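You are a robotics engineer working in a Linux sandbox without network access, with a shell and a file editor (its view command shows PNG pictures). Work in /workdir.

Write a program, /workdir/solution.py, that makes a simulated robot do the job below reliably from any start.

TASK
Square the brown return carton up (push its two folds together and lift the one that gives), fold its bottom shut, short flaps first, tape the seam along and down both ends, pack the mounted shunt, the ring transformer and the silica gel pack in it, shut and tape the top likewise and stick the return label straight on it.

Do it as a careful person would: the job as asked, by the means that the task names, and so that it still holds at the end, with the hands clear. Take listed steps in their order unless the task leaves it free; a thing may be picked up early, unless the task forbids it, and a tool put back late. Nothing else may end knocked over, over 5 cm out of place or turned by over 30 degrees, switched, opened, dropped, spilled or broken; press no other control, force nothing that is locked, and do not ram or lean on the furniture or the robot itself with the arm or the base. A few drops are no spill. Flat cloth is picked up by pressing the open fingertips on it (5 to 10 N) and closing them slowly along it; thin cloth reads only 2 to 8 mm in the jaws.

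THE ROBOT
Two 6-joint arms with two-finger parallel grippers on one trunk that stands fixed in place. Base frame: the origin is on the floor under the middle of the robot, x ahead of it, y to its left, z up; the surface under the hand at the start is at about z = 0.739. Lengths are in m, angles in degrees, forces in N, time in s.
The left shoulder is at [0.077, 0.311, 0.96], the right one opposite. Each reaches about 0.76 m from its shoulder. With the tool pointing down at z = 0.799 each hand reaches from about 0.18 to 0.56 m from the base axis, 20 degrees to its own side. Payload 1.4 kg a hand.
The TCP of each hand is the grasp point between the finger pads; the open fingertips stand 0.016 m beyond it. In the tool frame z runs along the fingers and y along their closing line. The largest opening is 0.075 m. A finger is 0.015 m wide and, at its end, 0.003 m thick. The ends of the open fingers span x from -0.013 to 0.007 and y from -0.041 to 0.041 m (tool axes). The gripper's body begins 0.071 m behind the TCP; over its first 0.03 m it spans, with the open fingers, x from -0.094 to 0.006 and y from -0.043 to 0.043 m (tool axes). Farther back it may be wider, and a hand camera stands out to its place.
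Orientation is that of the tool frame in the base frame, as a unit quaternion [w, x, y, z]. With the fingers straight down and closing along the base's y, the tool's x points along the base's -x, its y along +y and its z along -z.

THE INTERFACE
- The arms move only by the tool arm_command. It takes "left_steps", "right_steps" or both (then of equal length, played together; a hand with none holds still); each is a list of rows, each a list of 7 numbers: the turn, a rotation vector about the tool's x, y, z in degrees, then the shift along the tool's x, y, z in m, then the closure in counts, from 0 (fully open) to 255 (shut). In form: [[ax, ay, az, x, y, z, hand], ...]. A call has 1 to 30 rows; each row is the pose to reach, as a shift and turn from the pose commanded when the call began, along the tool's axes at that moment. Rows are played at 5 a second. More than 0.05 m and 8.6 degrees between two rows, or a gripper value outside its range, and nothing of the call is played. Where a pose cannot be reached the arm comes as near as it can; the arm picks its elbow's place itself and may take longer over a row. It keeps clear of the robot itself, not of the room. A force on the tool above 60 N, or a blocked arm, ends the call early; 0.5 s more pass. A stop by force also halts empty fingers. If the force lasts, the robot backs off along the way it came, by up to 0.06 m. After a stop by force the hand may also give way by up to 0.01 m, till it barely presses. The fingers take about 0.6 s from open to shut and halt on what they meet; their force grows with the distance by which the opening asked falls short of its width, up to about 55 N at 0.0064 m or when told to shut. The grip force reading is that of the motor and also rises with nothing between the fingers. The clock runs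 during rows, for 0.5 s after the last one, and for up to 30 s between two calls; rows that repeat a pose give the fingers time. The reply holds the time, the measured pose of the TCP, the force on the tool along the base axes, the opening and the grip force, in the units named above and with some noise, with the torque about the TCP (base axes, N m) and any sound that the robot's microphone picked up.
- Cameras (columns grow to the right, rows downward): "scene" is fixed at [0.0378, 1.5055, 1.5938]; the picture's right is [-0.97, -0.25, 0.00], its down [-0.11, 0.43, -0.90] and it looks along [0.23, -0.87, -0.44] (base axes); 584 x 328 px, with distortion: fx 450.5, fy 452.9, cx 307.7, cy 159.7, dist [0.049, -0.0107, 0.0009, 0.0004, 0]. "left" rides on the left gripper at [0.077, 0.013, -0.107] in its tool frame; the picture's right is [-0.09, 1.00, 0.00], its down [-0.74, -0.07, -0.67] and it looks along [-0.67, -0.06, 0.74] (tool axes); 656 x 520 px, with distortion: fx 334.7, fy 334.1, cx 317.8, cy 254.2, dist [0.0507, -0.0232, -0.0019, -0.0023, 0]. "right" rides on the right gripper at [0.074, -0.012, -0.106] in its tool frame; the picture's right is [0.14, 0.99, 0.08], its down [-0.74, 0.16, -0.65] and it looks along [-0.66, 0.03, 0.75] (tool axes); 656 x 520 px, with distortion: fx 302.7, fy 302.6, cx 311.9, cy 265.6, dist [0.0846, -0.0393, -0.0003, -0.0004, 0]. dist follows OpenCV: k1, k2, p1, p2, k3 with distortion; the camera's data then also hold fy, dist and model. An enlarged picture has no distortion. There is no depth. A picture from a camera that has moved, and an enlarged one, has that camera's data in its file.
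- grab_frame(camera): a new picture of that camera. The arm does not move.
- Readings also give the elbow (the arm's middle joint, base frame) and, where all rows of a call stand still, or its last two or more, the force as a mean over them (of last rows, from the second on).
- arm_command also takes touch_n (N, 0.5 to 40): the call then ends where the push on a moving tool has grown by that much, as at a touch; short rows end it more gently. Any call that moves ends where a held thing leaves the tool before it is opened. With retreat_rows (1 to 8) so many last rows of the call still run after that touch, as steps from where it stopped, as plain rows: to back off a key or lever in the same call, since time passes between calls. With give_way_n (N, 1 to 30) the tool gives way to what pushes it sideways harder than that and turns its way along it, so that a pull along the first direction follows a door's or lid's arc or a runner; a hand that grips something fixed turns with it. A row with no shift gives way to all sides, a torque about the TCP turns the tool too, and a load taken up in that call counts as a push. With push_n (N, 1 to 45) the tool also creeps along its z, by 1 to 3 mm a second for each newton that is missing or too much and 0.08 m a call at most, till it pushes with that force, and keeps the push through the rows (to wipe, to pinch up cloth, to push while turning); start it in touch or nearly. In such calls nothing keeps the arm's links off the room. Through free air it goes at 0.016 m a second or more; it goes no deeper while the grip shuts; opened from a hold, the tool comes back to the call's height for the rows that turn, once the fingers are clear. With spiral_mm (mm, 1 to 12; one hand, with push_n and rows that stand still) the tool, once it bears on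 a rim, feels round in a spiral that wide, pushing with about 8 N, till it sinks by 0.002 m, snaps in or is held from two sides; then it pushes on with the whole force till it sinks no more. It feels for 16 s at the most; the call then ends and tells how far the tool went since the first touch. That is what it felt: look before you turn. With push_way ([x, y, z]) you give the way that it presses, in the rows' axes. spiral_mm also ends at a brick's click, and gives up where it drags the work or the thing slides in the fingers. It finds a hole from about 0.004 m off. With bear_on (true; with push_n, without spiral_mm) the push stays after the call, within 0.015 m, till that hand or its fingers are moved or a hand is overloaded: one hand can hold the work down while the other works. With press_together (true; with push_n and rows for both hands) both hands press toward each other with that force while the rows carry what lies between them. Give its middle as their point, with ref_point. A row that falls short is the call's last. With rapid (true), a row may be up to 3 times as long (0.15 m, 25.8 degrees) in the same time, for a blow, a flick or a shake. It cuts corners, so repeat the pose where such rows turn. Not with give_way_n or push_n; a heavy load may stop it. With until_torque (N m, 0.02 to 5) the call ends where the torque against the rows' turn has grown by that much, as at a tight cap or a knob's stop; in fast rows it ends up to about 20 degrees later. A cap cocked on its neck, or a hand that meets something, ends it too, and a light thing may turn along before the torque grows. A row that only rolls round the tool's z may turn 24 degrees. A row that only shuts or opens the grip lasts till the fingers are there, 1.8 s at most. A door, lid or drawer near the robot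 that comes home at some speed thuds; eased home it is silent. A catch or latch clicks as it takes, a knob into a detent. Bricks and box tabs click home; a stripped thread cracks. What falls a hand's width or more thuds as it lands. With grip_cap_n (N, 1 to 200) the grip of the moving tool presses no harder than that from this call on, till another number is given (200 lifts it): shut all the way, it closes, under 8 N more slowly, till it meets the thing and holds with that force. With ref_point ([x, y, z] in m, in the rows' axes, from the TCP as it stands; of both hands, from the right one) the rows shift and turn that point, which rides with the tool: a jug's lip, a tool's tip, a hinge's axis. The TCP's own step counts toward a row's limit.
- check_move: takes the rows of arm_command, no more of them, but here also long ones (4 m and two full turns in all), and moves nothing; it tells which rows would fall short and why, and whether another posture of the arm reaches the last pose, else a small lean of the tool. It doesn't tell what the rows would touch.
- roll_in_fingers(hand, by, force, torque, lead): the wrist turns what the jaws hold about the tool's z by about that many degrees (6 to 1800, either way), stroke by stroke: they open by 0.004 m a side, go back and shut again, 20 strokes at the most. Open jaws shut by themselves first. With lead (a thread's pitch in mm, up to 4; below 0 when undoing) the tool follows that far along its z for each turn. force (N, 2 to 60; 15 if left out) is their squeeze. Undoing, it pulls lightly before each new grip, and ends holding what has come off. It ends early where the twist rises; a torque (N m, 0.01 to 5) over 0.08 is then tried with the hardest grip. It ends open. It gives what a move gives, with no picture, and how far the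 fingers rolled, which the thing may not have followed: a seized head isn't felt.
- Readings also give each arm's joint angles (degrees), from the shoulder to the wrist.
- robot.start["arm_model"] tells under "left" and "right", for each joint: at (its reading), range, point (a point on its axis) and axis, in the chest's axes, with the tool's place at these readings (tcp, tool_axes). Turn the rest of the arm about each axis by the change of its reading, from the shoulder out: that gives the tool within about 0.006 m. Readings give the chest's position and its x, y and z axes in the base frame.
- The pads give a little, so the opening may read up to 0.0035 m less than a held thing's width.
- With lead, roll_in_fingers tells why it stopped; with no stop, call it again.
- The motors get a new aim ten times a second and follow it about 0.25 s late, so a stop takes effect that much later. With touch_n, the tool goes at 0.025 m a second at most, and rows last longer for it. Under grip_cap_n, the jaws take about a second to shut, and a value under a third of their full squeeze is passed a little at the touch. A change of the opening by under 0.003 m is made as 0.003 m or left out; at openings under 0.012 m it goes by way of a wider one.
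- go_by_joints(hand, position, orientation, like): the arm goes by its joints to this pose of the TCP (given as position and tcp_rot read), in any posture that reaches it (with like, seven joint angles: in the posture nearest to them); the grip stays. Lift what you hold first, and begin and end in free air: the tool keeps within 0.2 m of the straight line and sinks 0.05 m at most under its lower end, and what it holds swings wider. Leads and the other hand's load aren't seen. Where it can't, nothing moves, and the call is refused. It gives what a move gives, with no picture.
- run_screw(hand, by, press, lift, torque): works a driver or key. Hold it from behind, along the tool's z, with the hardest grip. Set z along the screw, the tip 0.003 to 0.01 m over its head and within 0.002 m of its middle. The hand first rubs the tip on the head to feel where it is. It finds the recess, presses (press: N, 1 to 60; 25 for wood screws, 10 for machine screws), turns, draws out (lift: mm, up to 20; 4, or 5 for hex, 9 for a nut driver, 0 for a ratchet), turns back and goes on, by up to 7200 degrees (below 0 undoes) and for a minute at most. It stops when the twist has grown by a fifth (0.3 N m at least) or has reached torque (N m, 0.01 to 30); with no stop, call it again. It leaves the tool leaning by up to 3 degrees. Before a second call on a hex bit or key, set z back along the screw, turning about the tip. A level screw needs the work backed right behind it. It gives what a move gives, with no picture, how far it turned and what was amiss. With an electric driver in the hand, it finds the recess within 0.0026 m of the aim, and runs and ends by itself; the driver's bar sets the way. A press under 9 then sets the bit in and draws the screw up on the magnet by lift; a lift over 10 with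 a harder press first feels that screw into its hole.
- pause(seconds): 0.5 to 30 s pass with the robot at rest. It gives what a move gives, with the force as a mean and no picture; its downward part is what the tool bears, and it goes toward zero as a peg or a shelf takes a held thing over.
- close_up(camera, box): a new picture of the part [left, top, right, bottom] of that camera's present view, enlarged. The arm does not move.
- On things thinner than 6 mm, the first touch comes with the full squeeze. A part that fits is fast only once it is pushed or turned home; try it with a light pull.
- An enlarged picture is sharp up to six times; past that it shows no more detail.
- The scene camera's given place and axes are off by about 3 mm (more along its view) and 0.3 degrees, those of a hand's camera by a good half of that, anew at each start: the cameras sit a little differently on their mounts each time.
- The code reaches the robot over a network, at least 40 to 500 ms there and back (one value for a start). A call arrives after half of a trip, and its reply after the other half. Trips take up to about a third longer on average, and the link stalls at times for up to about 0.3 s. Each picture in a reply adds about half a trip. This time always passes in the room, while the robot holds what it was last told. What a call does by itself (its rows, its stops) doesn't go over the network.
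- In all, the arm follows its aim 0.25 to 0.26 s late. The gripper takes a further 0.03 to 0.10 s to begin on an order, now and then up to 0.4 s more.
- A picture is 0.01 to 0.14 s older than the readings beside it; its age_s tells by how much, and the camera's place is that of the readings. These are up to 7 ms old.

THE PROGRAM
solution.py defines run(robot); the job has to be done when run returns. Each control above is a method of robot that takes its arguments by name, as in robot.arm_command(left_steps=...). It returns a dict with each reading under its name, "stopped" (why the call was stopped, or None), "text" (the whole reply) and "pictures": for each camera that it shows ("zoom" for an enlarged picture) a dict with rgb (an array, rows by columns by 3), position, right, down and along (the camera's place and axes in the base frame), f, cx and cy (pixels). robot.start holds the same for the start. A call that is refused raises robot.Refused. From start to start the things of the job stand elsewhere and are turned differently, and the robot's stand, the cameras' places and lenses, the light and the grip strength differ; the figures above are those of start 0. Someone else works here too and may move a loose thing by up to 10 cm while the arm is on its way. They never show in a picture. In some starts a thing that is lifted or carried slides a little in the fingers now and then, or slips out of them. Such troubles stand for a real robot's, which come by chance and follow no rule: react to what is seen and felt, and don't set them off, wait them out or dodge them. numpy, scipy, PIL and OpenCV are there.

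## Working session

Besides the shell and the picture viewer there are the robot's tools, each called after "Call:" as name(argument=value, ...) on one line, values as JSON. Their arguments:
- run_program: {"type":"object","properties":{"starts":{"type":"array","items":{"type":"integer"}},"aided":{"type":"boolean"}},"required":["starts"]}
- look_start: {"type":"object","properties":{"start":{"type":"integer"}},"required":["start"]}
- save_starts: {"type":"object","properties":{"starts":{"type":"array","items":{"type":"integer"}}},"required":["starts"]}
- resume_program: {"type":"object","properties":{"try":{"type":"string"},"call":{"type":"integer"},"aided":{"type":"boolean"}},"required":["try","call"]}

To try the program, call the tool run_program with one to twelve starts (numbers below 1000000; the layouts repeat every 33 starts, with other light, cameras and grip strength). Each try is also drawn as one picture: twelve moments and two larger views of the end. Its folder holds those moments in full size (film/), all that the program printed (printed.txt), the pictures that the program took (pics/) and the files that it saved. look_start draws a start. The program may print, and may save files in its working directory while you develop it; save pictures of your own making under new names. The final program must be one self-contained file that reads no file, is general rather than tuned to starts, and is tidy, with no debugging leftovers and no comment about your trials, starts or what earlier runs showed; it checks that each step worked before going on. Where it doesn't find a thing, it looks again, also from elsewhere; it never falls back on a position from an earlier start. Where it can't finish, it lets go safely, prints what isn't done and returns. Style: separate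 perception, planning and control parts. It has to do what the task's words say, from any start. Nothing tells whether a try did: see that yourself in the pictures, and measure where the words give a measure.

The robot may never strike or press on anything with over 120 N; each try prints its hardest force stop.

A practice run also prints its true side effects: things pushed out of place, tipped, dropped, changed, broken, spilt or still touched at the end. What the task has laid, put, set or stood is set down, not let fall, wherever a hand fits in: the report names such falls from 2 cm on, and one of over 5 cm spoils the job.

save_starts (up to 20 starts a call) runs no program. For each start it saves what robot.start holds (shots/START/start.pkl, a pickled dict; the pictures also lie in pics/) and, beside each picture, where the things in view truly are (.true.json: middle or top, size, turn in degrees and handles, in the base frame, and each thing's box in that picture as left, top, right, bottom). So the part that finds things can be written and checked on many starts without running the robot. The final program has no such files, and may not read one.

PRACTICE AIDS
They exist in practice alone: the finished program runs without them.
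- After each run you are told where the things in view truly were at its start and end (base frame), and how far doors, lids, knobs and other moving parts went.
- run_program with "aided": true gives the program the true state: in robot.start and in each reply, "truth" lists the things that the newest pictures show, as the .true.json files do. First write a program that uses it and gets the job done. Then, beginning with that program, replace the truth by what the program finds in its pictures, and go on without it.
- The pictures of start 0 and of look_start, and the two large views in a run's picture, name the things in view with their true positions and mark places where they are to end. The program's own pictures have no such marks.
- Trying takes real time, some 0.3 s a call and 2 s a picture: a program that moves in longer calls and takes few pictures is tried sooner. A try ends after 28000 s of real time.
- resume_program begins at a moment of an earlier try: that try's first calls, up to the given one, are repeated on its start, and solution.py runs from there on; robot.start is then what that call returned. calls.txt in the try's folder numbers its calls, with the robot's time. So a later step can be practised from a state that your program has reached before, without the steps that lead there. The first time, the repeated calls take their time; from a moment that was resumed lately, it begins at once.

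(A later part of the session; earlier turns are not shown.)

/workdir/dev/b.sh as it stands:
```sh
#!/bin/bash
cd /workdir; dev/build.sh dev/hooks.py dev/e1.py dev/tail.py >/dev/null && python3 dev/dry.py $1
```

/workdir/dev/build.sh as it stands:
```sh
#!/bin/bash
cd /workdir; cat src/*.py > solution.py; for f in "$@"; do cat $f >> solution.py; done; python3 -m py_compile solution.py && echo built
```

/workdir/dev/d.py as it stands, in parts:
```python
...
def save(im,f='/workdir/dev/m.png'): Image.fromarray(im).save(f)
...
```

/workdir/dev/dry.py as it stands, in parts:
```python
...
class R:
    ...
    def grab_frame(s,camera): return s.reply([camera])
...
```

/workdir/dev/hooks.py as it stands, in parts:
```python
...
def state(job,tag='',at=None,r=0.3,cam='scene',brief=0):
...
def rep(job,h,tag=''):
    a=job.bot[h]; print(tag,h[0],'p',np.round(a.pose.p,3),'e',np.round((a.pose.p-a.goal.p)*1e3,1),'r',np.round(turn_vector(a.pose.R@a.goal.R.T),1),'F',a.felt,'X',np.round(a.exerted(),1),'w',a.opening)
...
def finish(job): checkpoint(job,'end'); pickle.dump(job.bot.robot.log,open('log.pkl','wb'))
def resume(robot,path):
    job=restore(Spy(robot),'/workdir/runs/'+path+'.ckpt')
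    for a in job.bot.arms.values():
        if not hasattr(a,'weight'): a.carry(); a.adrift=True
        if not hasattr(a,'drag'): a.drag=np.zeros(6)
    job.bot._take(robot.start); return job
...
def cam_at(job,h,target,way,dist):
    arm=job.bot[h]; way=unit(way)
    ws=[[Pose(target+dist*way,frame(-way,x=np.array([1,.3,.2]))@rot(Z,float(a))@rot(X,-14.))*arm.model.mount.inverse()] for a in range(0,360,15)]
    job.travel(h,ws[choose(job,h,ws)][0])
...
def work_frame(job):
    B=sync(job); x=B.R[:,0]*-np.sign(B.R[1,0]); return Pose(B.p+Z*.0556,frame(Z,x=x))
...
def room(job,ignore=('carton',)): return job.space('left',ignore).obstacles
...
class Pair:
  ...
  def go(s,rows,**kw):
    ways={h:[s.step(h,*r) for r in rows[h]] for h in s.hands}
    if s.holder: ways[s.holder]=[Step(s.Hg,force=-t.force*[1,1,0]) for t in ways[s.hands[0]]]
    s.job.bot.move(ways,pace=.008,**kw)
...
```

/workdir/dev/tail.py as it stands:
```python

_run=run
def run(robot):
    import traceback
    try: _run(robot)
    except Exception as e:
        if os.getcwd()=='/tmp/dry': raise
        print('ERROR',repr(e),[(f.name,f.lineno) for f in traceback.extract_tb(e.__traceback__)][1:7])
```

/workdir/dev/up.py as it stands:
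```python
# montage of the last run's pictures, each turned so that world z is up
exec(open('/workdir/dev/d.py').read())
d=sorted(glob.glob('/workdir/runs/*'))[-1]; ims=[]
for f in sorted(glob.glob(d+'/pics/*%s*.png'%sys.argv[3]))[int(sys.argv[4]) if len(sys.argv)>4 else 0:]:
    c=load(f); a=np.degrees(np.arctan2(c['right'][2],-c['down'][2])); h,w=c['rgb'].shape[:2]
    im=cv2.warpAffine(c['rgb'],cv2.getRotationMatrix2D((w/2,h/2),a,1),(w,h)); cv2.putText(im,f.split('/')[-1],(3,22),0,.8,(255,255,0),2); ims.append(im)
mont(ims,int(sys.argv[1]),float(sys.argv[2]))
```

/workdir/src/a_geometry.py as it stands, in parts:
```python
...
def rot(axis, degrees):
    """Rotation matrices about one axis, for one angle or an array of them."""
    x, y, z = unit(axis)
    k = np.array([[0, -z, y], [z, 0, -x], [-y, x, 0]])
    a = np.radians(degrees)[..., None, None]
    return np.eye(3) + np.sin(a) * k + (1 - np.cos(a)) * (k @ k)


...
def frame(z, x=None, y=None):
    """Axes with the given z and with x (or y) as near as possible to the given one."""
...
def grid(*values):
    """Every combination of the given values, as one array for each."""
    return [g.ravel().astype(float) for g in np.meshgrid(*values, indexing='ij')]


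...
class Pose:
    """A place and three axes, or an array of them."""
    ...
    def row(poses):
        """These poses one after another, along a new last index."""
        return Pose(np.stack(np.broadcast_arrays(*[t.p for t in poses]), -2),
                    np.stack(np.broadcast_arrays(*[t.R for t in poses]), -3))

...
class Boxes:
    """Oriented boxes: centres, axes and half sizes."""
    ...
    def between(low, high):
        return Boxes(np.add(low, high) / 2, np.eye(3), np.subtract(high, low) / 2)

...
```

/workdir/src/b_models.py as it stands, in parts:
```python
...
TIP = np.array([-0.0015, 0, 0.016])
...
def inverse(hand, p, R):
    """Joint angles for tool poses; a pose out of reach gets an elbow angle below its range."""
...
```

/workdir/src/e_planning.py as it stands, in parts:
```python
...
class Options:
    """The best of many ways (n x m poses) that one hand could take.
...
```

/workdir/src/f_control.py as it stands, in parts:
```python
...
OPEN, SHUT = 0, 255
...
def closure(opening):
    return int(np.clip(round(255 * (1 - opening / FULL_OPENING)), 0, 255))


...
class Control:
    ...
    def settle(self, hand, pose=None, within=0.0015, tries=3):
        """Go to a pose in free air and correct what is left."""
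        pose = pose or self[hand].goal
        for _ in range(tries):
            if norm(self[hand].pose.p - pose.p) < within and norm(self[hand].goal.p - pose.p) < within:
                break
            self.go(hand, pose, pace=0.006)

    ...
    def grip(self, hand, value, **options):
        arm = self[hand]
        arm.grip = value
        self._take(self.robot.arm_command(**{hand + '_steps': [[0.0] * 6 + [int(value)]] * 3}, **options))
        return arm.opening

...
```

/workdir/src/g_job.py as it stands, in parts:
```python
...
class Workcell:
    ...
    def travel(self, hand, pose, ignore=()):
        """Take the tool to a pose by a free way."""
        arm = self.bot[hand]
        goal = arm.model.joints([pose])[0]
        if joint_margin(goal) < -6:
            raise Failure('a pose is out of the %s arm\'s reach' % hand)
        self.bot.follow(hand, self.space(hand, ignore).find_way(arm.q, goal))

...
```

View /workdir/dev/m.png

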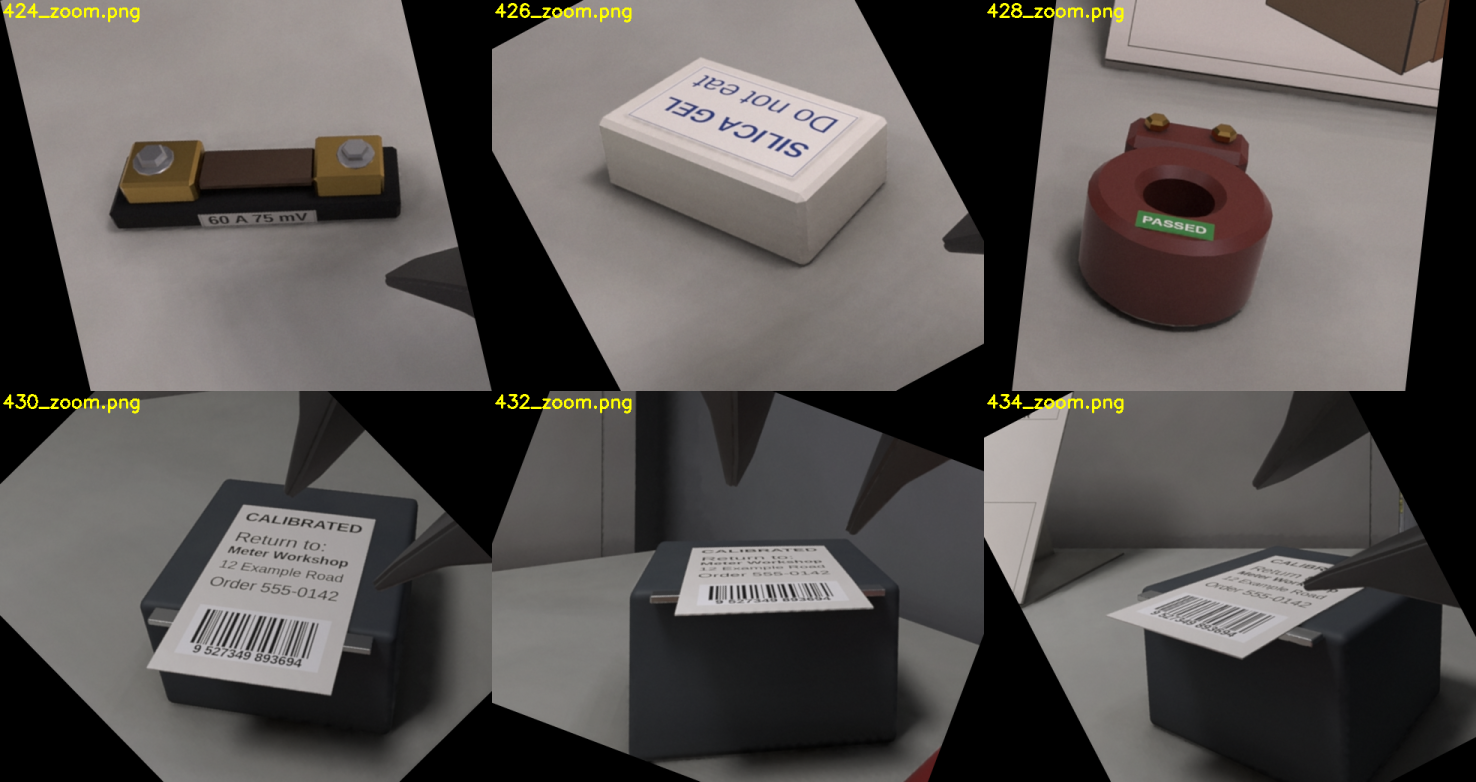

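```bash
cd /workdir && cat > dev/e1.py <<'E'
def run(robot):
    job=resume(robot,'047_start9/end'); b=job.bot; state(job); W=work_frame(job); spy=b.robot; h='right'; a=b[h]
    job.things['wall']=Boxes.between([-1,-1,0],[1,-.59,2])
    L=job.gauge*Pose([.583,-.429,.821],rot(Z,-127.))
    cam_at(job,'left',np.array([.9,-.015,.878]),[-1,.3,.45],.55); spy.grab_frame(camera='left')
    cam_at(job,'left',L.p+Z*.03,[0,1,.3],.55)
    def show(t,at,r=.13,cam='left'):
        state(job,t,at=at,r=r,cam=cam,brief=1); T=spy.fresh.get('return label',{}); print(); print({k:v for k,v in T.items() if k not in('name','box')},spy.heard); spy.heard=[]; rep(job,h)
    el,az,sg=grid((10,15,20,25,30),(-30,-15,0,15,30),(0,180)); G=L*Pose([0,-.043,0],rot(Z,az)@rot(X,-el)@frame(Y,y=Z)@rot(Z,sg))*Pose(-TIP)
    o=Options(a,Pose.row([G*Pose(-.04*Z),G,G+Z*.1]),room(job,('label feeder',)),job.things['label feeder'],el/50+abs(az)/50,.03); k=o.index[0]; print('DBG',el[k],az[k],sg[k],o.margins[0].round()); w=o.ways[0]
    b.grip(h,closure(.03)); job.travel(h,w[0]); b.go(h,w[1],pace=.008); b.settle(h); show('at',L.p); print(b.grip(h,SHUT)); show('pinched',L.p); job.LG=L.inverse()*w[1]
    for dz in(.02,.05,.09,.14):
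        b.go(h,w[1]+Z*dz,pace=.006); show(str(dz),L.p+Z*dz/2,.15)
    finish(job)
E
dev/b.sh | cut -c1-80
```

```text
CHOOSE left 16 of 24 margin 23.6 gap 0.126 [[36.0, 35.0, 52.0, 52.0, 122.0, -19.
CHOOSE left 6 of 24 margin 26.3 gap 0.051 [[29.0, 44.0, 54.0, 37.0, 59.0, -66.0]
DBG 30.0 0.0 180.0 [ 48. -13.  50.]
DRY OK t=31
```

```bash
cd /workdir && sed -i 's/(-30,-15,0,15,30)/(-60,-45,-30,-15,0,15,30,45)/' dev/e1.py && sed -i 's/^    b.grip(h,closure(.03)); job.travel/    print("DBG",[(n,round((B.distance(o.true[0][0])-o.true[1]).min(),3).item()) for n,B in job.things.items() if n[0] in "wrb"])\n&/' dev/e1.py && dev/b.sh | cut -c1-180 | tail -3
```

```text
DBG 30.0 0.0 180.0 [ 48. -13.  50.]
DBG [('ring transformer', 0.458), ('beyond reach', 0.216), ('red tape gun', 0.019), ('wall', 0.156)]
DRY OK t=31
```

```bash
cd /workdir && sed -i 's/for n,B in job.things.items() if n\[0\] in "wrb"/for n,B in {**job.things,"slab":ROBOT_BODY}.items()/' dev/e1.py && sed -i 's/\[(n,round/[(n[:5],round/' dev/e1.py && dev/b.sh | tail -2
```

```text
DBG [('mount', 0.604), ('ring ', 0.458), ('silic', 0.574), ('carto', 0.105), ('label', 0.013), ('beyon', 0.216), ('feede', -0.013), ('red t', 0.019), ('wall', 0.156), ('s
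DRY OK t=31
```

```bash
cd /workdir && sed -i "s/^    L=job.gauge/    job.things.pop('feeder'); L=job.gauge/; /^    print(\"DBG\"/d" dev/e1.py && dev/b.sh | tail -2
```

```text
DBG 20.0 -30.0 180.0 [17. 26. 26.]
DRY OK t=30
```

```bash
cd /workdir && sed -i 's/(-60,-45,-30,-15,0,15,30,45)/(0,)/' dev/e1.py && dev/b.sh | tail -2
```

```text
DBG 30.0 0.0 0.0 [11. 23. 51.]
DRY OK t=32
```

Call:
resume_program(try="047_start9", call=315, aided=true)

```text
start 9: the program ran to its end; ended at 725 s after 21 calls; force stops 0; side effects: ret label is still touched; picture: runs/057_start9/film.png
truly, at the start (base frame, m): brown return carton middle [0.489, 0.125, 0.747], turned -80.0 degrees; mounted shunt middle [0.491, 0.417, 0.76], turned -88.0 degrees; brown return carton inside top [0.441, 0.117, 0.824], turned -80.0 degrees; ring transformer middle [0.707, 0.185, 0.764], turned -98.0 degrees; silica gel pack middle [0.705, 0.329, 0.761], turned 49.0 degrees; return label middle [0.583, -0.429, 0.821], turned -127.0 degrees; brown return carton back bottom flap middle [0.423, -0.038, 0.757], turned to 0.0 degrees (shut 90.0, open 0.0); brown return carton left bottom flap middle [0.395, 0.145, 0.754], turned to 0.0 degrees (shut 90.0, open 0.0); brown return carton front bottom flap middle [0.397, 0.109, 0.747], turned to 0.0 degrees (shut 90.0, open 0.0); brown return carton back wall middle [0.515, -0.022, 0.757], turned to 178.0 degrees (shut 90.0, open 0.0); brown return carton left wall middle [0.483, 0.16, 0.754], turned to 2.0 degrees (shut 90.0, open 0.0); brown return carton left top flap middle [0.572, 0.175, 0.754], turned to 0.0 degrees (shut 90.0, open 0.0); brown return carton back top flap middle [0.608, -0.006, 0.757], turned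 to 0.0 degrees (shut 90.0, open 0.0); brown return carton front top flap middle [0.582, 0.142, 0.747], turned to 0.0 degrees (shut 90.0, open 0.0); red tape gun middle [0.594, -0.266, 0.775], turned -14.0 degrees
truly, at the end (base frame, m): brown return carton middle [0.413, -0.062, 0.877], turned -32.0 degrees; mounted shunt middle [0.491, 0.417, 0.76], turned -88.0 degrees; brown return carton inside top [0.454, 0.004, 0.927], turned -32.0 degrees; ring transformer middle [0.707, 0.185, 0.764], turned -98.0 degrees; silica gel pack middle [0.705, 0.329, 0.761], turned 49.0 degrees; return label middle [0.569, -0.423, 0.925], turned -129.0 degrees; brown return carton right bottom flap middle [0.52, -0.035, 0.926], turned to 94.6 degrees (shut 90.0, open 0.0); brown return carton right wall middle [0.552, -0.056, 0.877], turned to 87.5 degrees (shut 90.0, open 0.0); brown return carton back bottom flap middle [0.479, 0.033, 0.933], turned to 90.4 degrees (shut 90.0, open 0.0); brown return carton front bottom flap middle [0.433, -0.029, 0.933], turned to 90.3 degrees (shut 90.0, open 0.0); brown return carton back wall middle [0.499, 0.066, 0.877], turned to 92.5 degrees (shut 90.0, open 0.0); label feeder middle [0.604, -0.445, 0.783], turned -127.0 degrees; brown return carton left bottom flap middle [0.393, 0.039, 0.927], turned to 92.7 degrees (shut 90.0, open 0.0); red tape gun middle [0.437, -0.321, 0.775], turned 95.0 degrees; brown return carton back top flap middle [0.499, 0.066, 0.783], turned to 0.1 degrees (shut 90.0, open 0.0); brown return carton left wall middle [0.361, 0.061, 0.877], turned to 87.5 degrees (shut 90.0, open 0.0)
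truly, parts that move: brown return carton back bottom flap turns from 90 (shut) to 0 (open) degrees: 0 at the start, 0 to 90.4 on the way, 90.4 at the end; brown return carton left bottom flap turns from 90 (shut) to 0 (open) degrees: 0 at the start, 0 to 92.7 on the way, 92.7 at the end; brown return carton front bottom flap turns from 90 (shut) to 0 (open) degrees: 0 at the start, 0 to 90.3 on the way, 90.3 at the end; brown return carton back wall turns from 90 (shut) to 0 (open) degrees: 178 at the start, 92.5 to 178 on the way, 92.5 at the end; brown return carton left wall turns from 90 (shut) to 0 (open) degrees: 2 at the start, 2 to 87.5 on the way, 87.5 at the end; brown return carton left top flap turns from 90 (shut) to 0 (open) degrees: 0 at the start, 0 to 0 on the way, 0 at the end; brown return carton back top flap turns from 90 (shut) to 0 (open) degrees: 0 at the start, 0 to 0.1 on the way, 0.1 at the end; brown return carton front top flap turns from 90 (shut) to 0 (open) degrees: 0 at the start, 0 to 1.2 on the way, 1.2 at the end
STATE  [0.413, -0.062, 0.877] -32.0 90 Fb=90.3 Ft=1.2 Lt=0.0 Bw=92.5 Lw=87.5
DBG 30.0 0.0 0.0 [11. 23. 51.]
STATE at [0.413, -0.062, 0.877] -32.0 90 Bb=90.4 Fb=90.3 Bt=0.1
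{'centre': [0.583, -0.429, 0.821], 'size': [0.076, 0.114, 0.0], 'yaw': -127.0, 'tilt': 0, 'foot_top_z': [0.82, 0.822]} []
 r p [ 0.534 -0.402  0.829] e [0.4 0.  0.5] r [-0.  -0.1 -0.1] F [-2.3 -0.4  2.6] X [-4.1  0.5  1. ] w 0.0298
0.0003
STATE pinched [0.413, -0.062, 0.877] -32.0 90 Bb=90.4 Fb=90.3 Bt=0.1
{'centre': [0.587, -0.432, 0.83], 'size': [0.076, 0.114, 0.0], 'yaw': -129.0, 'tilt': 0, 'foot_top_z': [0.821, 0.839]} []
 r p [ 0.539 -0.404  0.84 ] e [ 6.  -1.7 12.1] r [-1.1 -2.1 -0.5] F [-2.8  2.8  4.1] X [ 4.7 -1.1 -5.5] w 0.0003
STATE 0.02 [0.413, -0.062, 0.877] -32.0 90 Bb=90.4 Fb=90.3 Bt=0.1
{'centre': [0.58, -0.43, 0.833], 'size': [0.076, 0.114, 0.0], 'yaw': -129.0, 'tilt': 8, 'foot_top_z': [0.821, 0.846]} []
 r p [ 0.533 -0.402  0.849] e [ 0.1 -0.   0.9] r [-0.1  0.1  0. ] F [ 2.4 -0.8 -3.6] X [-0.7  0.2  1.1] w 0.0003
STATE 0.05 [0.413, -0.062, 0.877] -32.0 90 Bb=90.4 Fb=90.3 Bt=0.1
{'centre': [0.576, -0.428, 0.847], 'size': [0.076, 0.114, 0.0], 'yaw': -129.0, 'tilt': 28, 'foot_top_z': [0.821, 0.873]} []
 r p [ 0.532 -0.402  0.877] e [-1.1 -0.  -1.5] r [-0.1  0.2  0. ] F [-0.6  0.2 -3.5] X [-3.7  1.1  2.6] w 0.0003
STATE 0.09 [0.413, -0.062, 0.877] -32.0 90 Bb=90.4 Fb=90.3 Bt=0.1
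{'centre': [0.569, -0.424, 0.876], 'size': [0.076, 0.114, 0.0], 'yaw': -129.0, 'tilt': 44, 'foot_top_z': [0.839, 0.913]} []
 r p [ 0.532 -0.401  0.917] e [-1.4  0.8 -1.7] r [-0.1  0.4 -0. ] F [-1.1  0.5 -2.8] X [-2.   0.5  1.6] w 0.0003
STATE 0.14 [0.413, -0.062, 0.877] -32.0 90 Bb=90.4 Fb=90.3 Bt=0.1
{'centre': [0.569, -0.423, 0.925], 'size': [0.076, 0.114, 0.0], 'yaw': -129.0, 'tilt': 44, 'foot_top_z': [0.888, 0.963]} []
 r p [ 0.532 -0.401  0.966] e [-1.3  0.8 -1.8] r [-0.2  0.2 -0. ] F [ 0.3 -0.4 -3.9] X [-1.5  0.4  1.1] w 0.0003
CHECKPOINT end call 336 t 724.5
```

```bash
cd /workdir && rm dev/m.png; python3 dev/up.py 4 0.6 '' 1
```

```text
(no output)
```

View /workdir/dev/m.png

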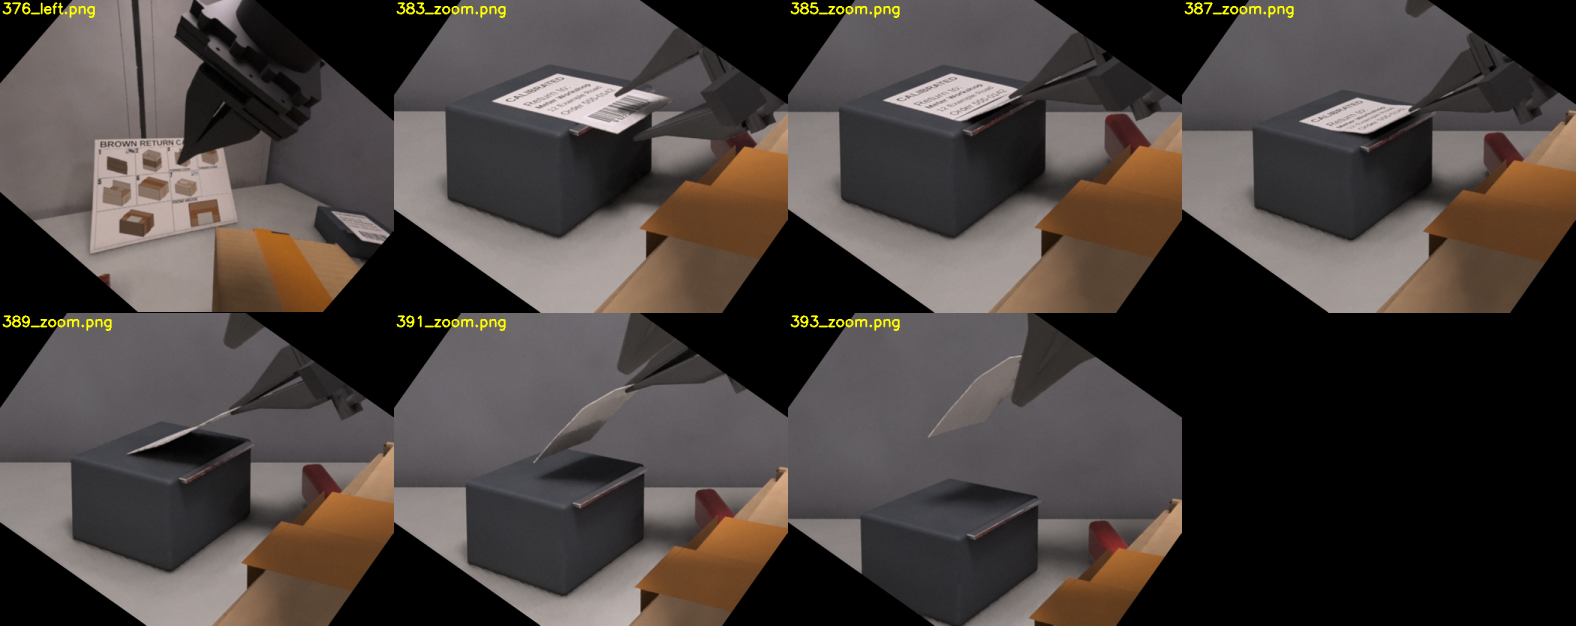

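```bash
cd /workdir && python3 dev/up.py 1 4 376 && python3 -c "
from PIL import Image
Image.open('dev/m.png').crop((550,900,1650,1720)).save('dev/m.png')"
```

```text
(no output)
```

View /workdir/dev/m.png

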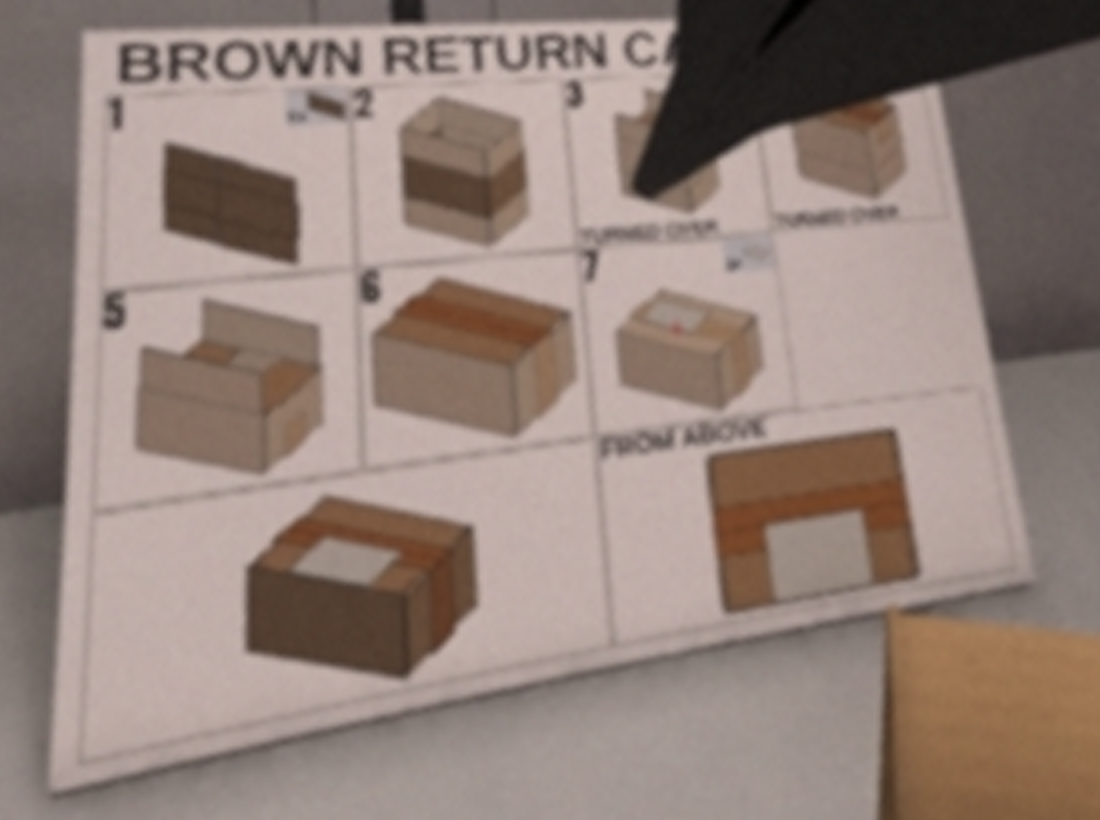

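```bash
cd /workdir && wc -l src/*.py dev/*.py
```

```text
   187 src/a_geometry.py
   162 src/b_models.py
   253 src/c_vision.py
   118 src/e_planning.py
   264 src/f_control.py
    70 src/g_job.py
    19 dev/an1.py
    15 dev/an2.py
    28 dev/cal.py
    43 dev/cal2.py
    27 dev/cal3.py
    31 dev/d.py
    40 dev/dry.py
    21 dev/dv.py
    14 dev/e1.py
    22 dev/e2.py
   300 dev/hooks.py
    18 dev/kin0.py
   208 dev/lib0.py
    14 dev/mont.py
    11 dev/montage.py
     9 dev/t.py
     8 dev/tail.py
     7 dev/up.py
   115 dev/vis.py
  2004 total
```

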